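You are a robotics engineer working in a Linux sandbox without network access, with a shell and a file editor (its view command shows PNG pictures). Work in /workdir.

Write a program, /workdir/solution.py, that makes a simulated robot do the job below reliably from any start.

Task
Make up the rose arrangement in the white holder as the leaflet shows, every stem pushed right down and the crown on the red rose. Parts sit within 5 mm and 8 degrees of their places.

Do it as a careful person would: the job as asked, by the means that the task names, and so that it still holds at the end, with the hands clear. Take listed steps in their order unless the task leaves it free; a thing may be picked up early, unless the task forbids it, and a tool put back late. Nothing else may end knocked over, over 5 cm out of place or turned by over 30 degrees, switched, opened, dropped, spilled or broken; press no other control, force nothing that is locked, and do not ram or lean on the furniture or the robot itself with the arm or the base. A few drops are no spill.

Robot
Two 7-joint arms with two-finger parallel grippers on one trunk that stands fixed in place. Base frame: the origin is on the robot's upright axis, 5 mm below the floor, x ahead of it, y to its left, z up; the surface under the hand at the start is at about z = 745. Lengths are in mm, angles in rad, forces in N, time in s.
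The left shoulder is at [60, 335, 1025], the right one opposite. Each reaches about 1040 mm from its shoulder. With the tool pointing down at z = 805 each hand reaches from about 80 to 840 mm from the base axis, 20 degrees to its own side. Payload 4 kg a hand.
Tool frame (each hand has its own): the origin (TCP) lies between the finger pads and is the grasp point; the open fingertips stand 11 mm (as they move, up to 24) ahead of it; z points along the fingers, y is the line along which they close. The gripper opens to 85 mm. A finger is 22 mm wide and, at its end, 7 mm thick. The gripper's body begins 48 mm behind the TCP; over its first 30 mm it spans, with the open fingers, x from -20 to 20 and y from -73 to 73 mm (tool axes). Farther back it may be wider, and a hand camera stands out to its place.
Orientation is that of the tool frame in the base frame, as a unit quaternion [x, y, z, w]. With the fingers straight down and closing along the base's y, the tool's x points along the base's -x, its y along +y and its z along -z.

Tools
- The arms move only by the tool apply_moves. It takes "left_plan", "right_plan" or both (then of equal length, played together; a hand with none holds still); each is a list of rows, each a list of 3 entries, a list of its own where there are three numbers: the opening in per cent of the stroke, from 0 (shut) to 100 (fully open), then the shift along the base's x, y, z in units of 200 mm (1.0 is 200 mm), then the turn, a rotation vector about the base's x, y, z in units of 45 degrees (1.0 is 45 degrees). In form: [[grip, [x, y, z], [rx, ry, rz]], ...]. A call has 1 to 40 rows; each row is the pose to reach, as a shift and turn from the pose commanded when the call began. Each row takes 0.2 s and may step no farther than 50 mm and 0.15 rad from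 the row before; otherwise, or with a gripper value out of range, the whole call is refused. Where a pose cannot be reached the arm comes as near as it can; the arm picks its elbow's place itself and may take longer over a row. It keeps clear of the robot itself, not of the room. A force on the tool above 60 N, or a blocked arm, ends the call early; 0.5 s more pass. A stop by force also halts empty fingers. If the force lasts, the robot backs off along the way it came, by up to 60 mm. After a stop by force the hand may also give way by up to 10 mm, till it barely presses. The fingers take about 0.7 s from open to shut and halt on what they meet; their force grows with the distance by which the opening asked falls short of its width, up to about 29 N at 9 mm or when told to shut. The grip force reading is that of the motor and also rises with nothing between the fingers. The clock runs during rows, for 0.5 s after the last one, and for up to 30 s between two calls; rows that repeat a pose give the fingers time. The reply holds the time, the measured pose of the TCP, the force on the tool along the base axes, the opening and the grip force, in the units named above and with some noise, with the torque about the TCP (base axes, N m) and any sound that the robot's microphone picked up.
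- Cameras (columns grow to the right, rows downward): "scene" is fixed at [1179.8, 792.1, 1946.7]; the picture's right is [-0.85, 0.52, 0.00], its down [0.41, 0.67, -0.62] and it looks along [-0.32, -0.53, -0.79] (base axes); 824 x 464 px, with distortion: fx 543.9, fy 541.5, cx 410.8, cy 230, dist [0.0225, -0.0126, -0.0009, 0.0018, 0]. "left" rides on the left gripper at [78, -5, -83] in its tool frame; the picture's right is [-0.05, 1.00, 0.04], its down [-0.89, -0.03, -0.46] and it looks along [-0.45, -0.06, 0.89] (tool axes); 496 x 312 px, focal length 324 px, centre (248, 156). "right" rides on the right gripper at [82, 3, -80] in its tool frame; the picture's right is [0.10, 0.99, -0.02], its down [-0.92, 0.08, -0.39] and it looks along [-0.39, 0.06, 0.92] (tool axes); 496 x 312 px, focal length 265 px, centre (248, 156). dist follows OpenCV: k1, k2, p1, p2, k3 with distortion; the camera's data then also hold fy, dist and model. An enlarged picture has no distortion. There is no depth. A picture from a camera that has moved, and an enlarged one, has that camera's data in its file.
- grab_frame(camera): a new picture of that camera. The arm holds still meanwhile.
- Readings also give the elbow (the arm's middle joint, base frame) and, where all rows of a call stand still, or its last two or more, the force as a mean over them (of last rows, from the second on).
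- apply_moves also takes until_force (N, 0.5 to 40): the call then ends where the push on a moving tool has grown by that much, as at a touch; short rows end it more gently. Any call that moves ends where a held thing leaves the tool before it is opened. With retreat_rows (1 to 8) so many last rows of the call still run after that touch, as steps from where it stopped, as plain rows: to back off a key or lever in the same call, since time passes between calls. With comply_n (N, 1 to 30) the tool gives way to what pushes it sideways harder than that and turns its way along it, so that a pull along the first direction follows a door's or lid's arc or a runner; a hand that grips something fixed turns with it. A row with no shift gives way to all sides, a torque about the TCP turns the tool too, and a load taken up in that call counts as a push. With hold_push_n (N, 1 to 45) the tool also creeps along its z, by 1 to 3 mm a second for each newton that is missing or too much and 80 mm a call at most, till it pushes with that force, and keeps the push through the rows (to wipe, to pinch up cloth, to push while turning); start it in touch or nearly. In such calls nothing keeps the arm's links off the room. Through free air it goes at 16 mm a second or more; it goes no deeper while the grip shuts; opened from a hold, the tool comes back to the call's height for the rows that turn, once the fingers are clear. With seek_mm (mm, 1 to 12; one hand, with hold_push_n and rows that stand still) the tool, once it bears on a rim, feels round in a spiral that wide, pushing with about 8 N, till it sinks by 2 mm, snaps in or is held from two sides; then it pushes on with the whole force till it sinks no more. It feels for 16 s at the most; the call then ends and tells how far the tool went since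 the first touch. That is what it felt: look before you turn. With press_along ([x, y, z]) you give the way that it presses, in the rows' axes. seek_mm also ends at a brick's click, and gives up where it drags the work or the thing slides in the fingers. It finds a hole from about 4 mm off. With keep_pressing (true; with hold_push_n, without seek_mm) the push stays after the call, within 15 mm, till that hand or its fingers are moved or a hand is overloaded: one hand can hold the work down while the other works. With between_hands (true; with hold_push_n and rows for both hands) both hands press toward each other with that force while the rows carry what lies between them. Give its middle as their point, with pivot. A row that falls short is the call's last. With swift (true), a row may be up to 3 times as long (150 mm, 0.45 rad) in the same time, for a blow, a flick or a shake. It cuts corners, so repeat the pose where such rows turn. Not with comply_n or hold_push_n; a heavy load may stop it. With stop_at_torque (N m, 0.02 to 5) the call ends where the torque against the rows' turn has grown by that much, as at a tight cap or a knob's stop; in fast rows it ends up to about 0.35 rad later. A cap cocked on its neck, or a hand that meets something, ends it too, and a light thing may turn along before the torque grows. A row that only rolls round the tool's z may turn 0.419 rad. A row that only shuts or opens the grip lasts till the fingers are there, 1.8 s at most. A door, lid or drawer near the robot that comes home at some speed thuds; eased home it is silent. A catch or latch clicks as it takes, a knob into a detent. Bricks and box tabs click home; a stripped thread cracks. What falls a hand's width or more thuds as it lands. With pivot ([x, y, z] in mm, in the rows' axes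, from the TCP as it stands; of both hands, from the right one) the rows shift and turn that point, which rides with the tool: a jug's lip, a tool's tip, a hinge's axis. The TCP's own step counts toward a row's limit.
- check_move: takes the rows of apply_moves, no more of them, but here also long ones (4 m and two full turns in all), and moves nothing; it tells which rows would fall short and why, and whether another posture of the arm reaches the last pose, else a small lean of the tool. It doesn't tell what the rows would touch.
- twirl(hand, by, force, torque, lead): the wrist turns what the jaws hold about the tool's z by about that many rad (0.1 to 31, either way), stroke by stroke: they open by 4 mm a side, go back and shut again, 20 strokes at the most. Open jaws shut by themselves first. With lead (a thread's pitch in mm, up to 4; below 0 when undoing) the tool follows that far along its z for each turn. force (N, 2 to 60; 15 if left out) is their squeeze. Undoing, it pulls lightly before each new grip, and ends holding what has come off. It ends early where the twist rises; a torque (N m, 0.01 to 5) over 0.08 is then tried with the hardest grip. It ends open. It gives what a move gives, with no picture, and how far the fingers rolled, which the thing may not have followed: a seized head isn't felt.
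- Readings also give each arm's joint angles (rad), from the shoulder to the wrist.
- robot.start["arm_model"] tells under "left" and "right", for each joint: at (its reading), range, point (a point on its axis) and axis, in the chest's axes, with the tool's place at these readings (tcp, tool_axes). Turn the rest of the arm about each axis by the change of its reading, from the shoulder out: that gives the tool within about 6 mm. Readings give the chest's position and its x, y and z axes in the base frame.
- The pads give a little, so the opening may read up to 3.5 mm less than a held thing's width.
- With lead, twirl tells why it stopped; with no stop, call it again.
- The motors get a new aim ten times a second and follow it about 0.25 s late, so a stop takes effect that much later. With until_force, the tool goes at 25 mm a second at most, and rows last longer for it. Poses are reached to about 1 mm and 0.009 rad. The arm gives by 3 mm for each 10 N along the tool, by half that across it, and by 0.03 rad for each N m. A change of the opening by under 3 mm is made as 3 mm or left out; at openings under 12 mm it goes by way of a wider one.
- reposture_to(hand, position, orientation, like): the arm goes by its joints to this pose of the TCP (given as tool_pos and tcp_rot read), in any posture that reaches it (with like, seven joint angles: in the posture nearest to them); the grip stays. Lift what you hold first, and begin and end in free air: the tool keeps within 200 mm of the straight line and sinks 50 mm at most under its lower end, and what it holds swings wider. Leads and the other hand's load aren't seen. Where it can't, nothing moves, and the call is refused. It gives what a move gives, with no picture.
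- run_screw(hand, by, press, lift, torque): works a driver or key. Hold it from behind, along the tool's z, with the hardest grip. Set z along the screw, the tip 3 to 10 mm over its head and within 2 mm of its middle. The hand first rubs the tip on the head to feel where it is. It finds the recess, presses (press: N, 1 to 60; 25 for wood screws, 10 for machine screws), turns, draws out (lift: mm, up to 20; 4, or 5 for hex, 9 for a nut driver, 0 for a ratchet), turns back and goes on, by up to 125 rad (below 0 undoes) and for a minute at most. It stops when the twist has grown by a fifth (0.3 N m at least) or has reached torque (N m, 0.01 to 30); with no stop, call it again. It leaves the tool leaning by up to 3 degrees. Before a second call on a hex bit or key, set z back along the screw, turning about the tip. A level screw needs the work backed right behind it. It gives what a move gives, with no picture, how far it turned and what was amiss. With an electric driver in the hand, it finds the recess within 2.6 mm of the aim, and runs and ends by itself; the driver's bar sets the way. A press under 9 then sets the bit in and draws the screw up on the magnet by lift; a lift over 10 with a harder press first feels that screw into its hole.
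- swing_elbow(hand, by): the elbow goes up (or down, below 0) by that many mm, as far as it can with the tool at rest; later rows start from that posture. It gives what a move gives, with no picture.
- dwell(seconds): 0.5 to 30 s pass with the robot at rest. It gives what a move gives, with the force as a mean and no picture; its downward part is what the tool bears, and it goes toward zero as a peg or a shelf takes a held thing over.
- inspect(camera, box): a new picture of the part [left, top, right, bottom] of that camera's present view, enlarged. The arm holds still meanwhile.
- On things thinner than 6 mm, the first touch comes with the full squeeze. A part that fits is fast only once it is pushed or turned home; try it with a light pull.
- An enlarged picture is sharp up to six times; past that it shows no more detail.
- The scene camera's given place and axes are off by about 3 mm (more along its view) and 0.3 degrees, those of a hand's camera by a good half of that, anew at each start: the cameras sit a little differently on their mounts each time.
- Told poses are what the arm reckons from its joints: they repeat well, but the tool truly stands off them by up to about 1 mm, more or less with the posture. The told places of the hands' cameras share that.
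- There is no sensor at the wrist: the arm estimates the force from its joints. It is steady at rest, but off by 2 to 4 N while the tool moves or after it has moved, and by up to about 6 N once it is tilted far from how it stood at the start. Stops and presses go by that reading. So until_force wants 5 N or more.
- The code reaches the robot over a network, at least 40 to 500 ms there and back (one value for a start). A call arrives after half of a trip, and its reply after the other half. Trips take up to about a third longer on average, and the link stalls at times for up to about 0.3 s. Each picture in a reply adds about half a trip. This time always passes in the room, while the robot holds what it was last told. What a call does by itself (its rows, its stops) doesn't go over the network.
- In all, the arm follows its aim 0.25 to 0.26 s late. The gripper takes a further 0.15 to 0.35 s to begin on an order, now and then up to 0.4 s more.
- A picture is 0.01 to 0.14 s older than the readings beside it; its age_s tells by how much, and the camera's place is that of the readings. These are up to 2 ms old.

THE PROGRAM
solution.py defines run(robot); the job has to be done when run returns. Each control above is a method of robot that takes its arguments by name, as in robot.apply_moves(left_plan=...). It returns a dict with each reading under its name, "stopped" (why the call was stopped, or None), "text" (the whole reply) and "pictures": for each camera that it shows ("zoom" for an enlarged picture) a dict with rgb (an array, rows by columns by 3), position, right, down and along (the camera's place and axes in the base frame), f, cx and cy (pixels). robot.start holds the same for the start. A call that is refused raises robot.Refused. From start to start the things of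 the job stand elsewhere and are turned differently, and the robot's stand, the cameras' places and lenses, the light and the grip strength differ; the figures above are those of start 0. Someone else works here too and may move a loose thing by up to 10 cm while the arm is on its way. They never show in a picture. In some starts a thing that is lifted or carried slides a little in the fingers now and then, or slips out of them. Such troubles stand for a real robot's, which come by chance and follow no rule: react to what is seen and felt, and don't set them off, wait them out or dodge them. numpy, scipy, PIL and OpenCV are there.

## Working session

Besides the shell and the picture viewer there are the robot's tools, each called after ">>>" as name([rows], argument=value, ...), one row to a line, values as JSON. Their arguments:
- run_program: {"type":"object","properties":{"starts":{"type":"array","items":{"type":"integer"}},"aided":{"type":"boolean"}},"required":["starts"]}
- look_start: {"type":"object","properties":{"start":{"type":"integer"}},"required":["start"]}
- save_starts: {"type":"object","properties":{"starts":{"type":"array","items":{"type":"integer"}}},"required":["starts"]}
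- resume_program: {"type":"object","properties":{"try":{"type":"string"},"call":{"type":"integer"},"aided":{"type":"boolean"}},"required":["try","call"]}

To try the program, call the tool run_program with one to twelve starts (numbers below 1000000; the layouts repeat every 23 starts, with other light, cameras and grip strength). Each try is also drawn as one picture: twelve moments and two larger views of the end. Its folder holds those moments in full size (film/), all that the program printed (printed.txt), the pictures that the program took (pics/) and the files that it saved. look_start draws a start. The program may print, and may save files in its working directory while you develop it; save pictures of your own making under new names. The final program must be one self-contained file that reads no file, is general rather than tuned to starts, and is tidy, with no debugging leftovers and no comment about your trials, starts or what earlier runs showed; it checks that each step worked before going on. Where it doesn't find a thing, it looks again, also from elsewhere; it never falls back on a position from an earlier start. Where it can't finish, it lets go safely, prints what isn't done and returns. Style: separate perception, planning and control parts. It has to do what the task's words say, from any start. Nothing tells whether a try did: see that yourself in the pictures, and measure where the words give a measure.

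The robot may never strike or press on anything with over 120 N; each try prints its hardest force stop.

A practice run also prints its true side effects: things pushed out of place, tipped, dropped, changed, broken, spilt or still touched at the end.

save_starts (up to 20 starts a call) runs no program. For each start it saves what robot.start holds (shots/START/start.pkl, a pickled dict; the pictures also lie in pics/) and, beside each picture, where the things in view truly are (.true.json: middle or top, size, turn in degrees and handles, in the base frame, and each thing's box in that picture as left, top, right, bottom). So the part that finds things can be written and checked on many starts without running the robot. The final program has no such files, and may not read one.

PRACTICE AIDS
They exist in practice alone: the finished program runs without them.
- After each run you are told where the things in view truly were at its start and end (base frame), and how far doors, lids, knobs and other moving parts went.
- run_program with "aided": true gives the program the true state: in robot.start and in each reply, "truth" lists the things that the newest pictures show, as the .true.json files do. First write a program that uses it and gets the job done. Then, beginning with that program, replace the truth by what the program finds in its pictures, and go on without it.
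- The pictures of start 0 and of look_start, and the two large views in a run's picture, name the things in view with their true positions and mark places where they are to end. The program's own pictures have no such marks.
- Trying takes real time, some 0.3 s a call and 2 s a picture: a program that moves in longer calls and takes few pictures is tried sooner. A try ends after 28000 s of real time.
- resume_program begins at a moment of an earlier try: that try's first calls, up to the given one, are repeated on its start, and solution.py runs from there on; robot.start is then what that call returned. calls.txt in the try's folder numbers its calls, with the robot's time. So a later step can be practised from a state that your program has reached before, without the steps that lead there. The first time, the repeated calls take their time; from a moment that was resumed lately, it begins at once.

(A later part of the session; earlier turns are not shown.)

```bash
cd /workdir && cat src/00_head.py src/04_solids.py src/10_view.py src/12_fit.py
```

```text
import copy
from contextlib import contextmanager, suppress
from dataclasses import dataclass
from functools import cached_property, partial

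import cv2
import numpy as np
from scipy import ndimage
from scipy.optimize import least_squares
from scipy.spatial import ConvexHull
from scipy.spatial.transform import Rotation

HANDS = ("left", "right")
UP = np.array([0.0, 0.0, 1.0])
USUAL_TABLE = 745.0


def other(hand):
    return HANDS[hand == HANDS[0]]


def unit(v):
    v = np.asarray(v, float)
    return v / np.maximum(np.linalg.norm(v, axis=-1, keepdims=True), 1e-12)


def norm(v):
    return np.linalg.norm(v, axis=-1)


def dot(a, b):
    return np.sum(a * b, axis=-1)


def across(v, axis):
    """The part of v that is square to a unit axis."""
    return v - dot(v, axis)[..., None] * axis


def heading(angle):
    """Level unit vector(s) at an angle from the base's x."""
    angle = np.asarray(angle, float)
    return np.stack([np.cos(angle), np.sin(angle), np.zeros_like(angle)], axis=-1)


def circle(count):
    return np.arange(count) * 2 * np.pi / count


def bearing(v):
    return np.arctan2(v[..., 1], v[..., 0])


def wrap(angle, period=2 * np.pi):
    return (angle + period / 2) % period - period / 2


def ramp(value, low, high):
    """0 at low, rising evenly to 1 at high."""
    return np.clip((value - low) / (high - low), 0, 1)


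def cheapest(cost, count):
    """Indices of the lowest finite costs, the lowest first."""
    return np.argsort(cost)[:min(count, np.isfinite(cost).sum())]


def angle_between(a, b):
    return np.arccos(np.clip(dot(unit(a), unit(b)), -1, 1))


def turn(rotvec):
    """Rotation matrices of rotation vectors, in any array shape."""
    rotvec = np.asarray(rotvec, float)
    return Rotation.from_rotvec(rotvec.reshape(-1, 3)).as_matrix().reshape(rotvec.shape + (3,))


def turn_between(start, end):
    """Rotation vector, in base axes, that takes one orientation to another."""
    return Rotation.from_matrix(end @ np.swapaxes(start, -1, -2)).as_rotvec()


def axes_from(z, x=None):
    """Right-handed axes (as columns) with this z, and an x as near as can be to the given one."""
    z = unit(z)
    if x is None:
        x = np.eye(3)[np.argmin(np.abs(z), axis=-1)]
    x = unit(across(np.asarray(x, float), z))
    z = np.broadcast_to(z, x.shape)
    return np.stack([x, np.cross(z, x), z], axis=-1)


class Pose:
    """A rigid placement, or an array of them: position p and axes r (as columns)."""

    def __init__(self, p, r):
        self.p, self.r = np.asarray(p, float), np.asarray(r, float)

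    def __matmul__(self, other):
        return Pose(self.p + (self.r @ other.p[..., None])[..., 0], self.r @ other.r)

    def __getitem__(self, index):
        return Pose(self.p[index], self.r[index])

    def inverse(self):
        back = np.swapaxes(self.r, -1, -2)
        return Pose(-(back @ self.p[..., None])[..., 0], back)

    def shifted(self, by):
        p = self.p + by
        return Pose(p, np.broadcast_to(self.r, p.shape + (3,)))

    def place(self, points):
        """Local points (n, 3) in the outer frame."""
        return np.asarray(points, float) @ np.swapaxes(self.r, -1, -2) + self.p[..., None, :]

    def point(self, *xyz):
        return self.p + self.r @ np.array(xyz, float)

    def local(self, points):
        return (points - self.p) @ self.r

    x = property(lambda self: self.r[..., 0])
    y = property(lambda self: self.r[..., 1])
    z = property(lambda self: self.r[..., 2])


def joined(poses):
    """Several arrays of poses as one."""
    return Pose(np.vstack([pose.p.reshape(-1, 3) for pose in poses]), np.vstack([pose.r.reshape(-1, 3, 3) for pose in poses]))


def segment_distance(points, a, b):
    along = np.clip(dot(points - a, b - a) / max(dot(b - a, b - a), 1e-9), 0, 1)
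    return norm(points - a - along[..., None] * (b - a))


class Rod:
    def __init__(self, a, b, radius):
        self.a, self.b, self.radius = a, b, radius
        self.middle, self.extent = (a + b) / 2, norm(b - a) / 2 + radius

    def distance(self, points):
        return segment_distance(points, self.a, self.b) - self.radius


class Box:
    def __init__(self, pose, half):
        self.pose, self.half = pose, np.asarray(half, float)
        self.middle, self.extent = pose.p, norm(self.half)

    def distance(self, points):
        over = np.abs(self.pose.local(points)) - self.half
        return norm(np.maximum(over, 0)) + np.minimum(over.max(axis=-1), 0)


class Lathe:
    """A solid of revolution whose section is a convex polygon of (radius, height), anticlockwise."""

    def __init__(self, pose, section):
        self.pose, self.section = pose, np.asarray(section, float)
        height = (self.section[:, 1].min() + self.section[:, 1].max()) / 2
        self.middle, self.extent = pose.point(0, 0, height), norm(self.section - [0, height]).max()

    def distance(self, points):
        local = self.pose.local(points)
        flat = np.stack([np.hypot(local[..., 0], local[..., 1]), local[..., 2]], axis=-1)
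        nearest, inside = np.inf, True
        for a, b in zip(self.section, np.roll(self.section, -1, axis=0)):
            if a[0] or b[0]:
                nearest = np.minimum(nearest, segment_distance(flat, a, b))
                inside = inside & ((flat - a) @ [a[1] - b[1], b[0] - a[0]] > 0)
        return np.where(inside, -nearest, nearest)


class Fence:
    """All that lies farther than a margin outside the ground plan of some points."""

    middle, extent = np.zeros(3), np.inf

    def __init__(self, points, margin):
        self.sides = ConvexHull(points[:, :2]).equations - [0, 0, margin]

    def distance(self, points):
        return -np.max(points[..., :2] @ self.sides[:, :2].T + self.sides[:, 2], axis=-1)


def clearance(poses, balls, solids, floor, cap=30.0):
    """Least gap, up to cap, from balls (x, y, z, radius) that ride on each pose to the solids and the floor."""
    points = poses.place(balls[:, :3])
    radii, squares = np.broadcast_to(balls[:, 3], points.shape[:-1]), np.einsum("...k,...k", points, points)
    gaps = np.minimum(points[..., 2] - radii - floor, cap)
    for solid in solids:
        near = squares - 2 * (points @ solid.middle) < (solid.extent + cap + balls[:, 3]) ** 2 - solid.middle @ solid.middle
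        if near.any():
            gaps[near] = np.minimum(gaps[near], solid.distance(points[near]) - radii[near])
    return gaps.min(axis=-1)


# ---------------------------------------------------------------- Perception: pictures

LIGHT, GREEN, WARM, RED = range(4)


class Mounting:
    """How a camera truly sits against what the robot tells: on its bracket, and with the arm that carries it."""

    def __init__(self):
        self.slip, self.drift = Pose(np.zeros(3), np.eye(3)), np.zeros(3)
        self.casts = {False: [], True: []}

    def correct(self, told):
        return told.shifted(self.drift) @ self.slip

    def colour_cast(self, rgb, enlarged):
        """How reddish and yellowish grey looks in a picture; never far from the camera's first pictures."""
        light, tints = log_colours(rgb[::2, ::2])
        cast, earlier = np.zeros(2), self.casts[enlarged]
        for limit in (0.3, 0.12):
            grey = (norm(tints - cast) < limit) & (light > 4) & (rgb[::2, ::2].max(axis=2) < 248)
            if grey.mean() > 0.02:
                cast = np.median(tints[grey], axis=0)
        earlier.append(cast)
        usual = np.median(earlier[:7], axis=0)
        return cast if norm(cast - usual) < 0.06 else usual


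def log_colours(rgb):
    """Log brightness, and the log ratios of red to green and of green to blue."""
    logs = np.log(cv2.GaussianBlur(rgb.astype(np.float32), (0, 0), 0.7) + 12)
    return logs[..., 1], -np.diff(logs, axis=2)


class View:
    """A picture without distortion, and where its camera stood."""

    def __init__(self, picture, mounting, enlarged=False):
        self.rgb, self.f = np.ascontiguousarray(picture["rgb"], np.uint8), picture["f"]
        self.centre = np.array([picture["cx"], picture["cy"]]) - 0.5
        if "dist" in picture:
            lens = np.array([[self.f, 0, self.centre[0]], [0, picture["fy"], self.centre[1]], [0, 0, 1]])
            plain = np.array([[self.f, 0, self.centre[0]], [0, self.f, self.centre[1]], [0, 0, 1]])
            self.rgb = cv2.undistort(self.rgb, lens, np.asarray(picture["dist"], float), None, plain)
        axes = np.column_stack([picture["right"], picture["down"], picture["along"]])
        self.told = Pose(picture["position"], Rotation.from_matrix(axes).as_matrix())
        self.size = np.array(self.rgb.shape[1::-1])
        self.mounting, self.cast = mounting, mounting.colour_cast(self.rgb, enlarged)

    @property
    def pose(self):
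        return self.mounting.correct(self.told)

    def project(self, points, pose=None):
        """Pixels of points, and how many pixels a millimetre makes there."""
        local = (pose or self.pose).local(points)
        scale = self.f / np.maximum(local[..., 2], 1e-3)
        return local[..., :2] * scale[..., None] + self.centre, scale

    def rays(self, pixels):
        flat = (np.asarray(pixels, float) - self.centre) / self.f
        return unit(np.concatenate([flat, np.ones(flat.shape[:-1] + (1,))], axis=-1)) @ self.pose.r.T

    def at_height(self, pixels, z):
        rays, eye = self.rays(pixels), self.pose.p
        return eye + rays * ((z - eye[2]) / np.minimum(rays[..., 2], -1e-3))[..., None]

    def shows(self, points, margin=0):
        pixels = self.project(points)[0]
        return np.all((pixels >= margin) & (pixels <= self.size - 1 - margin), axis=-1)

    def sample(self, points, layer=None):
        """The tones, or another layer of the picture, at points (n, ..., 3); NaN outside the picture."""
        layer = self.tones if layer is None else layer
        pixels = np.clip(self.project(points)[0], -9, 9999).astype(np.float32).reshape(len(points), -1, 2)
        values = cv2.remap(layer, pixels, None, cv2.INTER_LINEAR, borderValue=(np.nan,) * 4)
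        return values.reshape(points.shape[:-1] + layer.shape[2:])

    @cached_property
    def tones(self):
        """Log brightness and how green, warm (wood, gold) and red each pixel is, with the colour cast taken out."""
        light, tints = log_colours(self.rgb)
        reddish, yellowish = np.moveaxis(tints - self.cast, 2, 0)
        red = np.maximum(reddish - np.maximum(yellowish, 0) - 0.1, 0)
        green = np.maximum(-reddish - np.maximum(-yellowish, 0), 0)
        warm = np.maximum(reddish + yellowish, 0) * ramp(red, 0.3, 0.1)
        return np.dstack([light, green, warm, red]).astype(np.float32)

    def copy(self):
        twin = copy.copy(self)
        twin.tones = self.tones.copy()
        return twin

    def erase(self, tone, points, radius):
        """Takes a tone out round points that have been accounted for."""
        mask = np.zeros(self.tones.shape[:2], np.uint8)
        for pixel, scale in zip(*self.project(points[self.shows(points, -20)])):
            cv2.circle(mask, (round(pixel[0]), round(pixel[1])), int(radius * scale) + 1, 1, -1)
        self.tones[mask > 0, tone] = 0


def blobs(mask):
    """The pixels (column, row) of each connected part of a mask."""
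    labels = ndimage.label(mask, np.ones((3, 3)))[0]
    for number, box in enumerate(ndimage.find_objects(labels), 1):
        yield (np.argwhere(labels[box] == number) + [box[0].start, box[1].start])[:, ::-1]


def disc(diameter):
    size = max(3, int(diameter) | 1)
    return cv2.getStructuringElement(cv2.MORPH_ELLIPSE, (size, size))


# ---------------------------------------------------------------- Perception: fitting shapes to pictures

def soft(contrast, half):
    """A contrast squeezed to between -1 and 1; what lies outside the picture counts for nothing."""
    return np.nan_to_num(contrast / (np.abs(contrast) + half))


def climb(score, pose, shift, swing, pivot=0.0, rounds=14):
    """The pose of highest score near a given one. Shift and swing spread the search along and about the base axes."""
    random = np.random.default_rng(0)
    spread = np.diag(np.r_[np.broadcast_to(shift, 3), np.broadcast_to(swing, 3)] ** 2.0)
    mean, anchor = np.zeros(6), pose.point(0, 0, pivot)

    def moved(steps):
        axes = turn(steps[..., 3:]) @ pose.r
        return Pose(anchor + steps[..., :3] - pivot * axes[..., 2], axes)

    for _ in range(rounds):
        steps = random.multivariate_normal(np.zeros(6), spread, 120, check_valid="ignore")
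        steps[0] = 0
        best = steps[np.argsort(-score(moved(mean + steps)))[:14]]
        weights = np.log(15 / np.arange(1, 15))
        mean = mean + weights @ best / weights.sum()
        spread = 0.25 * spread + 0.6 * (best.T * weights) @ best / weights.sum()
    return moved(mean)


def support(match, views, poses):
    """How well each picture bears out each pose, (view, pose); a picture in which the thing is hidden says nothing."""
    return np.array([np.maximum(match(view, poses), 0) for view in views]).reshape(len(views), len(poses.p))


def facing(view, poses, height):
    """The poses turned about their z till their x points to the camera, and the cosine of z to the line of sight."""
    sight = unit(view.pose.p - poses.point(0, 0, height))
    return Pose(poses.p, axes_from(poses.z, sight + 1e-6)), dot(sight, poses.z)


def outline(view, poses, section, count=16):
    """Points round the outline of a convex solid of revolution as a camera sees it, and their outward normals."""
    poses, cosine = facing(view, poses, section[:, 1].mean())
    sine, angles = np.sqrt(1 - np.minimum(cosine ** 2, 1))[:, None], circle(count) + np.pi / count
    normals = np.stack(np.broadcast_arrays(-cosine[:, None] * np.cos(angles), np.sin(angles), sine * np.cos(angles)), axis=-1)
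    level = normals * [1, 1, 0]
    corner = section[np.argmax(np.stack([norm(level), normals[..., 2]], axis=-1) @ section.T, axis=-1)]
    return poses.place(corner[..., :1] * unit(level) + corner[..., 1:] * UP), normals @ np.swapaxes(poses.r, -1, -2)


def upright(places, yaws=(0.0,)):
    """Poses that stand at each of the places with each of the turns."""
    return Pose(np.repeat(places, len(yaws), axis=0), np.tile(turn(np.outer(yaws, UP)), (len(places), 1, 1)))


def thinned(points, cell):
    """One of the points in each cell of a grid."""
    return points[np.unique(np.floor(points / cell), axis=0, return_index=True)[1]]


def grid_around(middle, radius, step):
    offsets = np.mgrid[-radius:radius + 1:step, -radius:radius + 1:step, 0:1].reshape(3, -1).T
    return middle + offsets[norm(offsets) <= radius]
```

```bash
cd /workdir && cat src/14_holder.py src/16_kinds.py
```

```text
# ---------------------------------------------------------------- Perception: the holder and the cameras' errors

class Holder:
    """The holder, by the middle of its foam's top. All things of the set are of one scale with it."""

    HEIGHT, DISH, FOAM, DEPTH, CHAMFER = 99.4, 71.0, 75.0, 43.3, 2.5
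    CENTRE, RING, OUTER = [0], [1, 2, 3, 4, 5, 6], [7, 8, 9]
    RADII = np.array([0] + [53.0] * 6 + [65.3] * 3)
    ANGLES = np.radians([0, 0, 60, 120, 180, 240, 300, 90, 210, 330])

    def __init__(self, top):
        self.top, self.yaw, self.scale = top, 0.0, 1.0

    table = property(lambda self: self.top[2] - self.HEIGHT * self.scale)
    holes = property(lambda self: self.top + self.scale * self.RADII[:, None] * heading(self.ANGLES + self.yaw))

    def solids(self):
        foot = Pose([*self.top[:2], self.table], np.eye(3))
        sections = ([(0, 0), (76, 0), (76, 8), (0, 14)], [(0, 10), (50, 10), (68, 58), (0, 58)],
                    [(0, 56), (78, 56), (90, 69), (90, 73), (0, 73)], [(0, 70), (77, 70), (76, 99.4), (0, 99.4)])
        return [Lathe(foot, self.scale * np.array(section)) for section in sections]


def find_foam(views):
    """Places where a picture shows a green patch as large as the foam, the likeliest first."""
    found = []
    for view in views:
        for pixels in blobs(view.tones[..., GREEN] > 0.15):
            if len(pixels) > 200:
                points = view.at_height(pixels, USUAL_TABLE + Holder.HEIGHT - 8)
                width = 4 * np.sqrt(np.abs(np.linalg.eigvalsh(np.cov(points[:, :2].T))))
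                if width[0] > 70 and 120 < width[1] < 215 and norm(points.mean(axis=0)[:2]) < 1100:
                    found.append((np.abs(width - 2 * Holder.FOAM).sum(), points.mean(axis=0)))
    return [np.array([*place[:2], USUAL_TABLE + Holder.HEIGHT]) for _, place in sorted(found, key=lambda f: f[0])]


def foam_holes(view, scale):
    """Pixels of dark round spots with green all round, in a picture of so many pixels a millimetre."""
    level = cv2.GaussianBlur(view.rgb[..., 1].astype(np.float32), (0, 0), 0.6) + 1
    ground = cv2.morphologyEx(cv2.blur(level, (3, 3)), cv2.MORPH_CLOSE, np.ones(disc(14 * scale).shape))
    darkness = ramp(level / ground, 0.66, 0.48)
    spots = []
    for pixels in blobs(darkness > 0):
        weights, span = darkness[pixels[:, 1], pixels[:, 0]], np.ptp(pixels, axis=0) + 1
        if span.max() < 12 * scale + 2 and len(pixels) > 0.5 * span.prod() and weights.sum() > 14 * scale ** 2:
            middle = np.average(pixels, axis=0, weights=weights)
            ring = middle + 6.5 * scale * heading(circle(12))[:, :2]
            if np.mean(ndimage.map_coordinates(view.tones[..., GREEN], ring.T[::-1], order=0) > 0.1) > 0.8:
                spots.append(middle)
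    return np.reshape(spots, (-1, 2))


class Sighting:
    """Which of the foam's holes a picture shows where, if the holder is within a reach and a swing of its known place."""

    def __init__(self, view, holder, reach, swing, among=range(10)):
        among = np.array(among)
        spots = foam_holes(view, view.project(holder.top)[1])
        points = view.at_height(spots, holder.top[2] - holder.CHAMFER) + holder.CHAMFER * UP - holder.top
        self.view, self.pixels, self.numbers, best = view, spots[:0], among[:0], 0
        for spin in np.linspace(-swing, swing, 2 * int(swing / 0.04) + 1):
            gaps = points[:, None] - (holder.holes[among] - holder.top) @ turn(spin * UP).T
            for shift in gaps[norm(gaps) < reach]:
                misses = norm(gaps - shift)
                merit = ramp(misses.min(axis=0), 6, 2).sum() - 0.1 * abs(spin) - 0.002 * norm(shift)
                if merit > best:
                    near = misses.min(axis=1) < 5.5
                    best, self.pixels, self.numbers = merit, spots[near], among[misses.argmin(axis=1)[near]]
                    self.top, self.yaw = holder.top + shift, holder.yaw + spin

    def errors(self, holder):
        """How far each hole is seen from where the holder has it, in mm across the view."""
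        pixels, scale = self.view.project(holder.holes[self.numbers] - holder.CHAMFER * UP)
        return (pixels - self.pixels) / scale[:, None]


def calibrate(holder, sightings, mountings):
    """Fits the holder's place and size together with the errors of the cameras and the arms."""
    usual = np.array([2, 2, 2, 3, 3, 3, 0.7, 0.7, 0.7] * len(HANDS) + [3, 3, 6, 5, 5, 5, 0, 0, 0])

    def misfit(values):
        holder.top, holder.yaw, holder.scale = values[:3].copy(), values[3], values[4]
        for name, errors in zip(HANDS + ("scene",), (values[5:] * usual).reshape(-1, 3, 3)):
            mountings[name].slip, mountings[name].drift = Pose(errors[0], turn(errors[1] / 1000)), errors[2]
        parts = [values[5:]]
        for sighting in sightings:
            errors = sighting.errors(holder)
            parts += [(errors - errors.mean(axis=0)).ravel() / 0.12, errors.mean(axis=0) / 0.3]
        return np.concatenate(parts)

    start = np.r_[holder.top, holder.yaw, holder.scale, np.zeros(len(usual))]
    misfit(least_squares(misfit, start, loss="soft_l1", f_scale=3, x_scale="jac").x)


def follow_holder(holder, sightings):
    """Slides and turns the holder on the table to where its holes are seen now."""
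    before = np.r_[holder.top[:2], holder.yaw]

    def misfit(values):
        holder.top, holder.yaw = np.r_[values[:2], holder.top[2]], values[2]
        return np.concatenate([sighting.errors(holder).ravel() for sighting in sightings] + [(values - before) * [0.1, 0.1, 3]])

    misfit(least_squares(misfit, np.r_[sightings[0].top[:2], sightings[0].yaw]).x)


# ---------------------------------------------------------------- Perception: the parts of the set
# A part's pose has its origin at the stem's tip or in the middle of the foot, and its z towards the top.

STEM_RADIUS = 2.5


def stem_match(view, poses, tone, length, hidden=0.0):
    """How clearly a picture shows a stem of that tone, and how clearly it ends at the tip."""
    poses, cosine = facing(view, poses, 0)
    heights = np.linspace(4, length - 4, 7)
    probes = np.array([(0, y, h) for h in heights for y in (-4.6, -1.2, 1.2, 4.6)])
    values = view.sample(poses.place(probes))[..., tone].reshape(-1, 7, 4)
    ridge = soft(np.minimum(values[..., 1] - values[..., 0], values[..., 2] - values[..., 3]), 0.08)
    in_sight = ramp(length - np.reshape(hidden, (-1, 1)) - heights, 0, 6)
    onward = unit(across(poses.z, unit(view.pose.p - poses.p)))[:, None]
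    end = view.sample(poses.point(0, 0, 2)[:, None] + np.array([[-4.0], [0]]) * onward)[..., tone]
    return (np.sum(ridge * in_sight, axis=1) / np.maximum(in_sight.sum(axis=1), 3),
            soft(end[:, 1] - end[:, 0], 0.08) * in_sight[:, 0])


class Rose:
    tone = GREEN

    def __init__(self, colour, scale):
        self.name, self.red = colour + " rose", colour == "red"
        self.length = scale * (113.7 if self.red else 89.1)
        self.stem, self.middle, self.radius = self.length - 43.5 * scale, self.length - 23 * scale, 22.3 * scale
        self.thickness, self.bud = 2 * self.radius, 14 * scale
        self.head = scale * np.array([(0, -42), (7, -42), (19, -34), (22.3, -27), (22, -16), (10, 0), (0, 0)]) + [0, self.length]

    def solids(self, pose):
        return [Lathe(pose, self.head), Rod(pose.point(0, 0, STEM_RADIUS), pose.point(0, 0, self.stem), STEM_RADIUS)]

    def head_match(self, view, poses):
        edge, normals = outline(view, poses, self.head[2:])
        middle = poses.point(0, 0, self.middle + 4)[:, None]
        inside, outside = view.sample(edge - 2.5 * normals), view.sample(edge + 2.5 * normals)
        face = view.sample(middle + (edge - middle) * np.resize([0.3, 0.65], 16)[:, None])
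        if self.red:
            return soft(inside - outside, 0.15)[..., RED].mean(axis=1) * 0.6 + soft(face[..., RED], 0.1).mean(axis=1) * 0.4
        step = soft(np.abs(inside - outside) @ [1, 2, 1.5, 2], 0.25).mean(axis=1)
        tinted = ramp(face[..., WARM], 0.02, 0.08) * ramp(face[..., WARM], 0.55, 0.4)
        cream = tinted * ramp(face[..., GREEN] + face[..., RED], 0.15, 0.05)
        return 1.2 * step * np.nan_to_num(cream).mean(axis=1)

    def match(self, view, poses):
        turned, cosine = facing(view, poses, self.stem)
        hidden = np.maximum(0, self.radius * cosine / np.sqrt(1.0001 - cosine ** 2) - 13)
        ridge, end = stem_match(view, poses, GREEN, self.stem, hidden)
        calyx = view.sample(turned.place(10 * heading(np.linspace(-1.4, 1.4, 5)) + (self.stem + 4) * UP))
        calyx = soft(calyx[..., GREEN], 0.08).mean(axis=1) * ramp(cosine, 0.45, 0.15)
        return 0.4 * ridge + 0.15 * end + 0.1 * calyx + 0.4 * self.head_match(view, poses)


class Butterfly:
    """Its wings spread along its x."""

    name, tone, thickness = "butterfly", WARM, 2 * STEM_RADIUS
    WING = np.array([(4, 104), (8, 97), (13, 95), (19, 98), (19.5, 108), (15, 112), (24, 120), (24.6, 131), (22, 134), (12, 130), (4, 122)])

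    def __init__(self, scale):
        self.length, self.stem, self.middle, self.radius = scale * np.array([134.5, 96, 116, 24.6])
        corners = scale * np.insert(self.WING, 1, 0, axis=1)
        edge, normals = (corners[1:] + corners[:-1]) / 2, unit(np.cross([0, 1, 0], np.diff(corners, axis=0)))
        self.edge, self.normals = (np.vstack([half, half * [-1, 1, 1]]) for half in (edge, normals))

    def solids(self, pose):
        wings = Box(Pose(pose.point(0, 0, self.middle), pose.r), [self.radius, 3, self.length - self.middle])
        return [wings, Rod(pose.point(0, 0, STEM_RADIUS), pose.point(0, 0, self.stem), STEM_RADIUS)]

    def head_match(self, view, poses):
        inside, outside = (view.sample(poses.place(self.edge + side * self.normals))[..., WARM] for side in (-2, 2.5))
        return soft(inside - outside, 0.2).mean(axis=1)

    def match(self, view, poses):
        ridge, end = stem_match(view, poses, WARM, self.stem)
        return 0.4 * ridge + 0.05 * end + 0.6 * self.head_match(view, poses)


class Crown:
    name, tone, stem = "crown", WARM, 0

    def __init__(self, scale):
        self.length, self.middle, self.radius = scale * np.array([20.9, 10, 18.2])
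        self.section = scale * np.array([(0, 0), (15.6, 0), (18.2, 20.9), (0, 20.9)])
        self.band = scale * np.array([(0, 0), (15.6, 0), (16.5, 12), (0, 12)])
        self.pearls = scale * (16.6 * heading(circle(48)) + 19.2 * UP)

    def solids(self, pose):
        return [Lathe(pose, self.section)]

    def match(self, view, poses):
        edge, normals = outline(view, poses, self.band, 20)
        inside, outside = (view.sample(edge + side * normals)[..., WARM] for side in (-1.2, 2.5))
        turned = facing(view, poses, self.middle)[0]
        wall = view.sample(turned.place(self.band[1, 0] * heading(circle(16)) + 5 * UP))[..., WARM]
        light = view.sample(turned.place(self.pearls))
        light = np.nan_to_num(light[..., LIGHT] - light[..., WARM])
        beaded = np.abs(light @ np.exp(8j * circle(48))) / 48
        return 0.45 * soft(inside - outside, 0.2).mean(axis=1) + 0.3 * soft(wall, 0.3).mean(axis=1) + 0.4 * soft(beaded, 0.1)


class Frill:
    name, tone, stem = "frill", LIGHT, 0

    def __init__(self, scale):
        self.length, self.middle, self.radius = scale * np.array([66.4, 63, 106])
        self.foot, self.slope = 81 * scale, np.radians(21)
        self.section = np.array([(0, 0), (self.foot + 3, 0), (self.radius + 3, self.length), (0, self.length)])

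    def solids(self, pose):
        return [Lathe(pose, [*self.section[1:3], *(self.section[2:0:-1] - [6, 0])])]

    def match(self, view, poses, width=6.0):
        """Its rim is a black zigzag, between white pleats and whatever lies beyond."""
        ways = heading(circle(91))
        rim = poses.place(self.radius * ways + self.middle * UP)
        normals = unit(np.cross(np.cross(UP, ways) @ np.swapaxes(poses.r, -1, -2), rim - view.pose.p))
        light = [view.sample(rim + side * normals)[..., LIGHT] for side in (-width, -width / 6, width / 6, width)]
        return 1.3 * soft(np.minimum(light[0], light[3]) - (light[1] + light[2]) / 2, 0.25).mean(axis=1)


class Block:
    """The wooden block that the stems stand in."""

    name, middle, stem = "block", 0.0, 0
    ROSE_HOLES = [(-35.5, -85.5), (35.5, -85.5), (-71, -22.6), (0, -22.6), (71, -22.6), (-35.5, 40), (35.5, 40)]
    PICK_HOLES = [(-69, 96.5), (0, 96.5), (69, 96.5)]

    def __init__(self, scale):
        self.half = scale * np.array([94.8, 113.8, 19])
        self.bottoms = scale * np.insert(self.ROSE_HOLES + self.PICK_HOLES, 2, 5.8, axis=1)

    def solids(self, pose):
        return [Box(Pose(pose.point(0, 0, self.half[2]), pose.r), self.half)]

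    def match(self, view, poses, width=3.0):
        normals = np.repeat(heading(circle(4)), 8, axis=0)
        foot = (normals + np.cross(UP, normals) * np.tile(np.linspace(-0.85, 0.85, 8), 4)[:, None]) * self.half
        foot, normals = poses.place(foot), normals @ np.swapaxes(poses.r, -1, -2)
        edge = foot + 2 * self.half[2] * UP * (dot(normals, view.pose.p - foot) < 0)[..., None]
        step = soft((view.sample(edge - width * normals) - view.sample(edge + width * normals))[..., WARM], 0.15)
        mouths = poses.place(self.bottoms * [1, 1, 0] + 2 * self.half[2] * UP)
        around = view.sample(mouths[:, :, None] + 9 * heading(circle(4)))[..., LIGHT].min(axis=2)
        return step.mean(axis=1) + 0.5 * np.maximum(soft(around - view.sample(mouths)[..., LIGHT], 0.3), 0).mean(axis=1)


class Leaflet:
    """A folded board that stands like a tent. Its pose is in the middle of the ridge, with x from the print to the back."""

    name, middle, stem = "leaflet", 0.0, 0
    WIDTH, SPREAD = 1.575, 0.56
    PRINTS = [(0.138, 0.68, 0.085, GREEN, 1), (0.372, 0.11, 0.05, RED, 1), (0.862, 0.726, 0.02, RED, 1), (0.859, 0.218, 0.085, LIGHT, -1)]

    def __init__(self, table):
        self.table = table

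    def solids(self, pose):
        height = pose.p[2] - self.table
        slants = [height * (side * self.SPREAD * pose.x - UP) for side in (-1, 1)]
        return [Box(Pose(pose.p + slant / 2, axes_from(slant, pose.y)), [self.WIDTH * height / 2 + 4, 6, norm(slant) / 2 + 4])
                for slant in slants]

    def on_face(self, right, up):
        """Points of the print, given as shares of its width and height, for a leaflet 1 mm high."""
        right, up = np.broadcast_arrays(right, up)
        return np.stack([self.SPREAD * (up - 1), self.WIDTH * (0.5 - right), up - 1], axis=-1)

    def blank(self, views, pose):
        """Takes the print's green out of the pictures: the spots of the face that most of them show as green."""
        spots = pose.place((pose.p[2] - self.table) * self.on_face(*np.mgrid[0:1:120j, 0:1:90j]))
        greens = np.array([view.sample(spots, cv2.dilate(view.tones[..., GREEN], disc(3))) for view in views])
        printed = spots[np.sum(greens > 0.07, axis=0) > np.maximum(1, 0.45 * np.isfinite(greens).sum(axis=0))]
        for view in views:
            view.erase(GREEN, printed, 3)

    def match(self, view, poses):
        def tones(right, up):
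            return view.sample(Pose(poses.p, (poses.p[:, 2, None, None] - self.table) * poses.r).place(self.on_face(right, up)))

        total, ring, run = 0, heading(circle(8)) * [1, 1.37, 0], np.linspace(0.08, 0.92, 8)
        for right, up, radius, tone, sign in self.PRINTS:
            inside, outside = (tones(right + size * ring[:, 0], up + size * ring[:, 1]) for size in (0.6 * radius, radius + 0.03))
            total = total + 0.18 * soft(sign * (inside - outside)[..., tone], 0.15).mean(axis=1)
        for inner, outer in ((0.01, -0.015), (0.99, 1.015)):
            steps = np.hstack([tones(inner, run) - tones(outer, run), tones(run, inner) - tones(run, outer)])
            total = total + 0.2 * soft(steps[..., LIGHT], 0.15).mean(axis=1)
        return total


class Thing:
    """Something that was found: its kind and pose, the pictures that show it, and how clearly the two best do."""

    def __init__(self, kind, pose, views=(), seen=(0.0,)):
        self.kind, self.pose = kind, pose
        self.views = [view for view, merit in zip(views, seen) if merit > 0.3]
        self.best, self.second = np.sort(np.r_[0, 0, seen])[:-3:-1]
        self.stands = False

    middle = property(lambda self: self.pose.point(0, 0, self.kind.middle))

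    def solids(self):
        return self.kind.solids(self.pose)


def solids_of(things):
    return [solid for thing in things for solid in thing.solids()]


def distance_to(solids, points):
    return np.min([solid.distance(points) for solid in solids] + [np.full(points.shape[:-1], np.inf)], axis=0)
```

```bash
cd /workdir && cat src/18_find.py src/20_scene.py
```

```text
# ---------------------------------------------------------------- Perception: finding things

def fit(kind, views, seeds, shift, swing, match=None, pivot=0.0, tries=1, penalty=lambda poses: 0):
    """The thing near one of the seed poses that the pictures bear out best."""
    match = match or kind.match

    def score(poses):
        return support(match, views, poses).sum(axis=0) - penalty(poses)

    seeds = joined([seeds])
    found = joined([climb(score, seeds[k], shift, swing, pivot) for k in np.argsort(-score(seeds))[:tries]])
    best = found[np.argmax(score(found))]
    return Thing(kind, best, views, support(match, views, best[None])[:, 0])


def patches(views, tone, level, height, smallest, largest):
    """Middles of the patches of a tone that have a fitting area (mm2), taken to be at a height."""
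    places = []
    for view in views:
        for pixels in blobs(view.tones[..., tone] > level):
            if len(pixels) > 8:
                place = view.at_height(pixels.mean(axis=0), height)
                if smallest < len(pixels) / view.project(place)[1] ** 2 < largest:
                    places.append(place)
    return np.reshape(places, (-1, 3))


def find_leaflet(views, kind, near):
    seeds = []
    right, up = kind.PRINTS[0][:2]
    for height in range(225, 320, 15):
        places = patches(views, GREEN, 0.15, kind.table + up * height, 900, 9000)
        prints = upright(thinned(places[norm(places - near) < 650], 8), circle(48))
        seeds.append(prints @ Pose(-height * kind.on_face(right, up), np.eye(3)))
    if len(joined(seeds).p):
        leaflet = fit(kind, views, joined(seeds), 10, [0, 0, 0.06], tries=3)
        return leaflet if leaflet.best > 0.4 else None


def find_block(views, kind, near, radius):
    places = grid_around(near, radius, 12)
    square = grid_around(2 * kind.half[2] * UP, 90, 30)
    wooden = np.max([np.mean(view.sample(places[:, None] + square)[..., WARM] > 0.25, axis=1) for view in views], axis=0)
    if wooden.max() >= 0.5:
        seeds = upright(places[wooden >= 0.5][:1500], circle(36)[:18])
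        rough = fit(kind, views, seeds, [8, 8, 0], [0, 0, 0.08], partial(kind.match, width=12)).pose
        block = fit(kind, views, upright(rough.p[None], bearing(rough.x) + circle(2)), [3, 3, 0], [0, 0, 0.03], tries=2)
        return block if block.best > 0.4 else None


def find_frill(views, kind, near, radius):
    """The frill standing level, with its foot at the height of near."""
    rough = fit(kind, views, upright(grid_around(near, radius, 8)), [4, 4, 0], 0, partial(kind.match, width=14))
    frill = fit(kind, views, rough.pose, [2, 2, 0], 0)
    return frill if frill.best > 0.3 else None


def find_crown(views, kind, near, radius, solids):
    places = patches(views, WARM, 0.3, near[2] + kind.middle, 80, 1500)
    places = places[(norm(places - near) < radius) & (distance_to(solids, places) > 10)]
    if len(places):
        seeds = upright((thinned(places, 6)[:, None] + grid_around(-kind.middle * UP, 12, 3)).reshape(-1, 3))
        crown = fit(kind, views, seeds, [2, 2, 0], 0)
        return crown if crown.best > 0.45 and crown.second > 0.3 else None


def stem_points(views, tone, near, radius, height, solids):
    """Points in the room that two or more pictures show on something thin of that tone."""
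    scales = [view.f / norm(view.pose.p - near) for view in views]
    layers = [cv2.morphologyEx(view.tones[..., tone], cv2.MORPH_TOPHAT, disc(14 * scale)) for view, scale in zip(views, scales)]
    found = [np.zeros((0, 3))]
    for view, layer, scale in zip(views, layers, scales):
        crest = (layer > 0.09) & (layer > 0.85 * cv2.dilate(layer, disc(5)))
        pixels = thinned(np.argwhere(crest)[:, ::-1], 5 * scale)
        pixels = pixels[norm(view.at_height(pixels, near[2]) - near) < radius]
        if len(pixels):
            points = np.stack([view.at_height(pixels, near[2] + z) for z in np.arange(1, height, 2.0)], axis=1)
            votes = sum(soft(second.sample(points, thin), 0.1) * (angle_between(second.pose.p - points, view.pose.p - points) > 0.2)
                        for second, thin in zip(views, layers))
            enough = np.maximum(0.45, 0.7 * votes.max(axis=1, keepdims=True))
            found.append(points[(votes > enough) & (votes >= ndimage.maximum_filter1d(votes, 11))])
    points = thinned(np.vstack(found), 3)
    return points[distance_to(solids, points) > 0]


def stem_seeds(views, tone, points):
    """Poses of stems that begin at one of the points and run through another; the best of those that are alike."""
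    spans = norm(points[:, None] - points)
    first, second = np.nonzero((spans > 9) & (spans < 50))
    lines = thinned(np.hstack([points[first], 20 * unit(points[second] - points[first])]), 3)
    lines = lines[::len(lines) // 12000 + 1]
    seeds = Pose(lines[:, :3] - lines[:, 3:] / 8, axes_from(lines[:, 3:], np.cross(UP, lines[:, 3:]) + 1e-6))
    if not len(lines):
        return seeds
    order = np.argsort(-support(lambda view, poses: sum(stem_match(view, poses, tone, 30)), views, seeds).sum(axis=0))
    return seeds[order[np.sort(np.unique(np.floor(lines[order] / 6), axis=0, return_index=True)[1])[:2500]]]


def find_loose(views, kinds, count, near, radius, solids):
    """Up to count stemmed parts of the kinds that lie about in any attitude; near is on the table."""
    def unsteady(kind, poses):
        ends = poses.place([(0, 0, 3), (0, 0, kind.middle)])
        room = np.minimum(distance_to(solids + solids_of(found), ends), ends[..., 2] - near[2])
        sunk = np.maximum(0, [0, kind.thickness / 3] - room).sum(axis=1)
        return 0.1 * (sunk + np.maximum(0, room[:, 1] - kind.radius - 6))

    tone, found = kinds[0].tone, []
    views = [view.copy() for view in views]
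    seeds = stem_seeds(views, tone, stem_points(views, tone, near, radius, 150, solids))
    while len(seeds.p) and len(found) < count:
        thing = max((fit(kind, views, seeds, 2.5, 0.1, pivot=kind.stem / 2, tries=2, penalty=partial(unsteady, kind)) for kind in kinds),
                    key=lambda thing: thing.best + thing.second - unsteady(thing.kind, thing.pose[None])[0])
        if thing.best < 0.4:
            break
        if thing.best > 0.5 and thing.second > 0.3 and thing.pose.z[2] < 0.9:
            found.append(thing)
            thing.views = [view.copy() for view in thing.views]
        for view in views:
            view.erase(tone, np.linspace(thing.pose.p, thing.middle, 30), 4.5)
            view.erase(tone, thing.pose.point(0, 0, thing.kind.stem + 15)[None], thing.kind.radius)
        seeds = seeds[distance_to(thing.solids(), seeds.p) > 4]
    return found


def fit_standing(views, kind, pose, match=None):
    """A part whose tip is at the bottom of a hole, and how it leans there."""
    def strain(poses):
        return 10 * np.maximum(0, angle_between(poses.z, UP) - 0.08) + 0.05 * norm(poses.p - pose.p) ** 2

    thing = fit(kind, views, pose, 0.5, [0.03, 0.03, 0.1], match or kind.head_match, penalty=strain)
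    thing.stands = True
    return thing


def find_standing(views, block, roses, butterfly):
    """The roses and butterflies that stand in the block's holes."""
    found = []
    for number, tip in enumerate(block.pose.place(block.kind.bottoms)):
        kinds, enough = (roses, 1.15) if number < len(Block.ROSE_HOLES) else ([butterfly], 0.85)
        thing = max((fit_standing(views, kind, Pose(tip, block.pose.r)) for kind in kinds), key=lambda t: t.best + t.second)
        if thing.best + thing.second > enough:
            found.append(thing)
    return found


def find_again(thing, views):
    """A part as new pictures show it together with the earlier ones, and how clearly the new ones do."""
    kind, every = thing.kind, thing.views[-4:] + 2 * views
    match = kind.head_match if thing.stands and isinstance(kind, Rose) else kind.match
    if thing.stands:
        found = fit_standing(every, kind, thing.pose, match)
    elif kind.stem or thing.pose.z[2] < 0.999:
        found = fit(kind, every, thing.pose, 1.5, 0.04, pivot=kind.middle)
    else:
        found = fit(kind, every, thing.pose, [2, 2, 0], 0)
    return found, support(match, views, found.pose[None]).max()


# ---------------------------------------------------------------- Perception: measuring a part in the hand

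def covered(profiles, step):
    """How far each profile keeps its first value before it falls to its last, and by how much it falls."""
    high, low = profiles[..., :4].mean(axis=-1, keepdims=True), profiles[..., -5:].mean(axis=-1, keepdims=True)
    shares = np.clip((profiles - low) / np.maximum(high - low, 1e-3), 0, 1)
    return step * shares.sum(axis=-1), np.nan_to_num(high - low)[..., 0]


def trace_stem(view, kind, pose):
    """Points that a picture shows on the middle line of a stem, and in the middle of its round end if that is clear."""
    turned = facing(view, pose, 0)[0]
    line = pose.place(np.outer(np.arange(5, kind.stem - 2, 2.0), UP))
    offsets = np.arange(0.125, 6.5, 0.25)[:, None] * np.array([1, -1])[:, None, None] * turned.y
    sides, contrast = covered(view.sample(line[:, None, None] + offsets)[..., kind.tone], 0.25)
    clear = (contrast.min(axis=1) > 0.08) & (np.abs(sides.sum(axis=1) - 2 * STEM_RADIUS) < 1.6)
    line = (line + (sides[:, :1] - sides[:, 1:]) / 2 * turned.y)[clear]
    if clear.sum() < 4:
        return line[:0], line[:0]
    outward = -unit(across(pose.z, unit(view.pose.p - pose.p)))
    start = pose.point(0, 0, STEM_RADIUS) - 1.5 * outward
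    run, contrast = covered(view.sample(start + np.arange(0.125, 8.5, 0.25)[None, :, None] * outward)[..., kind.tone], 0.25)
    end = start + (run[:, None] - sides[clear].mean()) * outward
    return line, end[(contrast > 0.08) & clear[:4].any()]


def measure_stem(views, trust, kind, rough, slid):
    """The pose of a held stem from pictures whose cameras may be off by so many mm, with the doubt of its tip and lean."""
    traces = [trace_stem(view, kind, rough) for view in views]

    def posed(values):
        return rough @ Pose(values[:3], turn(np.r_[values[3:5], 0]))

    def misfit(values):
        pose = posed(values)
        parts = [values[:5] / [8, 8, 8, 0.2, 0.2], values[5:], slid(pose) / [4, 0.9, 4]]
        for view, (line, end), offset in zip(views, traces, values[5:].reshape(-1, 3) * np.c_[trust]):
            eye = view.pose.p
            parts.append(dot(line + offset - pose.p, unit(np.cross(pose.z, line - eye))) / 0.3)
            parts.append(dot(end + offset - pose.point(0, 0, STEM_RADIUS), unit(across(pose.z, unit(end - eye)))) / 0.4)
        return np.concatenate(parts)

    result = least_squares(misfit, np.zeros(5 + 3 * len(views)), loss="soft_l1", f_scale=2)
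    doubt = np.sqrt(np.diag(np.linalg.pinv(result.jac.T @ result.jac))) * max(1, np.abs(result.x[5:]).max() / 2)
    return posed(result.x), norm(doubt[:3] * [1, 1, 0.4]), doubt[3:5].max()


def find_held(views, trust, kind, pads, expected):
    """The pose of a part that may have swung and slid between the pads, and whether the pictures make it sure."""
    swings = turn(np.radians([(x, y, 0) for x in (-6, 0, 6) for y in range(-60, 61, 4)]))
    slides = np.array([(x, 0, z) for x in range(-8, 9, 4) for z in range(-4, 9, 4)])
    motions = Pose(np.repeat(slides, len(swings), axis=0), np.tile(swings, (len(slides), 1, 1)))

    def slid(poses):
        return pads.local(poses.point(*expected.local(pads.p)))

    def strayed(poses):
        return slid(poses) ** 2 @ [0.001, 0.01, 0.001] + 0.3 * norm(turn_between(expected.r, poses.r))

    rough = fit(kind, views, pads @ motions @ pads.inverse() @ expected, 1.5, 0.04, pivot=kind.middle, tries=2, penalty=strayed)
    if not kind.stem:
        return rough.pose, rough.second > 0.3
    pose = measure_stem(views, trust, kind, rough.pose, slid)[0]
    pose, tip_doubt, lean_doubt = measure_stem(views, trust, kind, pose, slid)
    return pose, tip_doubt < 1.8 and lean_doubt < 0.02


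# ---------------------------------------------------------------- Perception: what is where

class Scene:
    """All that is known of the things on the table, and which places of the arrangement are filled."""

    EXTENT = 520
    ROBOT_PLACE = [(x, y, 0) for x, reach in ((-200, 760), (150, 760), (420, 560)) for y in (-reach, reach)]

    def __init__(self, holder):
        self.holder, self.leaflet, self.block = holder, None, None
        self.loose, self.seated, self.surveyed = [], {}, False
        self.ground = holder.top + 70 * heading(circle(8))
        self.size_up()

    def size_up(self):
        """The kinds of part at the holder's scale, and the leaflet's steps with the places that each fills."""
        scale = self.holder.scale
        self.frill, self.cream, self.red = Frill(scale), Rose("cream", scale), Rose("red", scale)
        self.butterfly, self.crown = Butterfly(scale), Crown(scale)
        self.steps = {self.frill: ["frill"], self.cream: Holder.RING, self.red: Holder.CENTRE,
                      self.butterfly: Holder.OUTER, self.crown: ["crown"]}

    table = property(lambda self: self.holder.table)
    foot = property(lambda self: np.r_[self.holder.top[:2], self.table])
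    fixtures = property(lambda self: [thing for thing in (self.leaflet, self.block) if thing] + list(self.seated.values()))

    def solids(self, without=None):
        return self.holder.solids() + solids_of(thing for thing in self.fixtures + self.loose if thing is not without)

    def obstacles(self, without=None):
        """The solids, and the unknown room beyond the robot's place and the things."""
        return self.solids(without) + [Fence(np.vstack([self.ground, self.ROBOT_PLACE]), 150)]

    def open_places(self, kind):
        return [place for place in self.steps[kind] if place not in self.seated]

    def next_kind(self):
        return next((kind for kind in self.steps if self.open_places(kind)), None)

    def spares(self, kind):
        return [thing for thing in self.loose if thing.kind is kind]

    def lacking(self, kind):
        return len(self.open_places(kind)) - len(self.spares(kind))

    def seat(self, place):
        """The pose that a part has when it is home in that place."""
        holder = self.holder
        if place == "frill":
            return Pose(self.foot + holder.DISH * holder.scale * UP, np.eye(3))
        if place == "crown":
            bud = self.seated[Holder.CENTRE[0]].pose.point(0, 0, self.red.length - self.red.bud)
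            return Pose(bud, np.eye(3))
        return Pose(holder.holes[place] - holder.DEPTH * holder.scale * UP, turn((holder.ANGLES[place] + holder.yaw + np.pi / 2) * UP))

    def depth(self, place):
        """How far a part goes down from where it first meets its place."""
        return {"frill": Holder.HEIGHT - Holder.DISH, "crown": 14}.get(place, Holder.DEPTH) * self.holder.scale

    def over_table(self, points):
        """How far points are inside the part of the table on which things have been seen to stand."""
        return Fence(self.ground, 0).distance(points)

    def find_fixtures(self, views):
        self.leaflet = find_leaflet(views, Leaflet(self.table), self.foot) or self.leaflet
        self.block = find_block(views, Block(self.holder.scale), self.foot, self.EXTENT) or self.block
        if self.leaflet:
            self.ground = np.vstack([self.ground, self.leaflet.pose.p])
        if self.block:
            self.ground = np.vstack([self.ground, self.block.pose.place(heading(circle(8)) * self.block.kind.half)])

    def take_stock(self, views):
        """Finds anew all that isn't in the holder; tells whether nothing is missing."""
        foot, roses = self.foot, [self.cream, self.red]
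        self.find_fixtures(views)
        self.loose = find_standing(views, self.block, roses, self.butterfly) if self.block else []
        if self.lacking(self.frill):
            self.admit([find_frill(views, self.frill, foot, self.EXTENT)])
        views = [view.copy() for view in views]
        if self.leaflet:
            self.leaflet.kind.blank(views, self.leaflet.pose)
        if self.lacking(self.crown):
            self.admit([find_crown(views, self.crown, foot, self.EXTENT, self.solids())])
        for kinds in (roses, [self.butterfly]):
            count = sum(max(0, self.lacking(kind)) for kind in kinds)
            if count:
                self.admit(find_loose(views, kinds, count + 1, foot, self.EXTENT + 150, self.solids()))
        self.ground, self.surveyed = thinned(np.vstack([self.ground] + [thing.middle for thing in self.loose]), 10), True
        return self.leaflet and self.block and not any(self.lacking(kind) for kind in self.steps)

    def admit(self, things):
        """Adds found parts, keeping the clearest where there are more than the set has left."""
        ranked = sorted(self.loose + [thing for thing in things if thing], key=lambda thing: -thing.best - thing.second)
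        self.loose = []
        for thing in ranked:
            if self.lacking(thing.kind) > 0:
                self.loose.append(thing)

    def track_holder(self, views):
        """Follows the holder, which may have been nudged or moved; tells whether its place is sure."""
        holder, frill = self.holder, self.seated.get("frill")
        before, moved = Pose(holder.top, turn(holder.yaw * UP)), False
        trial = copy.copy(holder)
        empty = [number for number in range(len(holder.holes)) if number not in self.seated]
        if frill:
            rim = find_frill(views, self.frill, frill.pose.p, 150)
            if rim is None:
                return False
            moved = norm(rim.pose.p - self.seat("frill").p) > 6
            trial.top = holder.top + moved * (rim.pose.p - frill.pose.p)
        reach, swing = (7, np.pi if moved else 0.12) if frill else (130, np.pi / 3)
        sightings = [Sighting(view, trial, reach, swing, empty) for view in views if empty]
        sightings = [s for s in sightings if len(s.numbers) >= min(len(empty), 2 + moved if frill else 5)]
        if sightings:
            follow_holder(holder, sorted(sightings, key=lambda sighting: -len(sighting.numbers)))
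        elif not frill or moved and empty:
            return False
        else:
            holder.top = trial.top
        motion = Pose(holder.top, turn(holder.yaw * UP)) @ before.inverse()
        for thing in self.seated.values():
            thing.pose = rim.pose if thing is frill else motion @ thing.pose
        return True

    def check_place(self, views, kind, place):
        """Books a part as seated if the pictures show it in its place."""
        seat = self.seat(place)
        thing = fit_standing(views, kind, seat) if kind.stem else fit(kind, views, seat, 1.5, 0.02)
        if thing.best > 0.3:
            self.seated[place] = thing
        return place in self.seated
```

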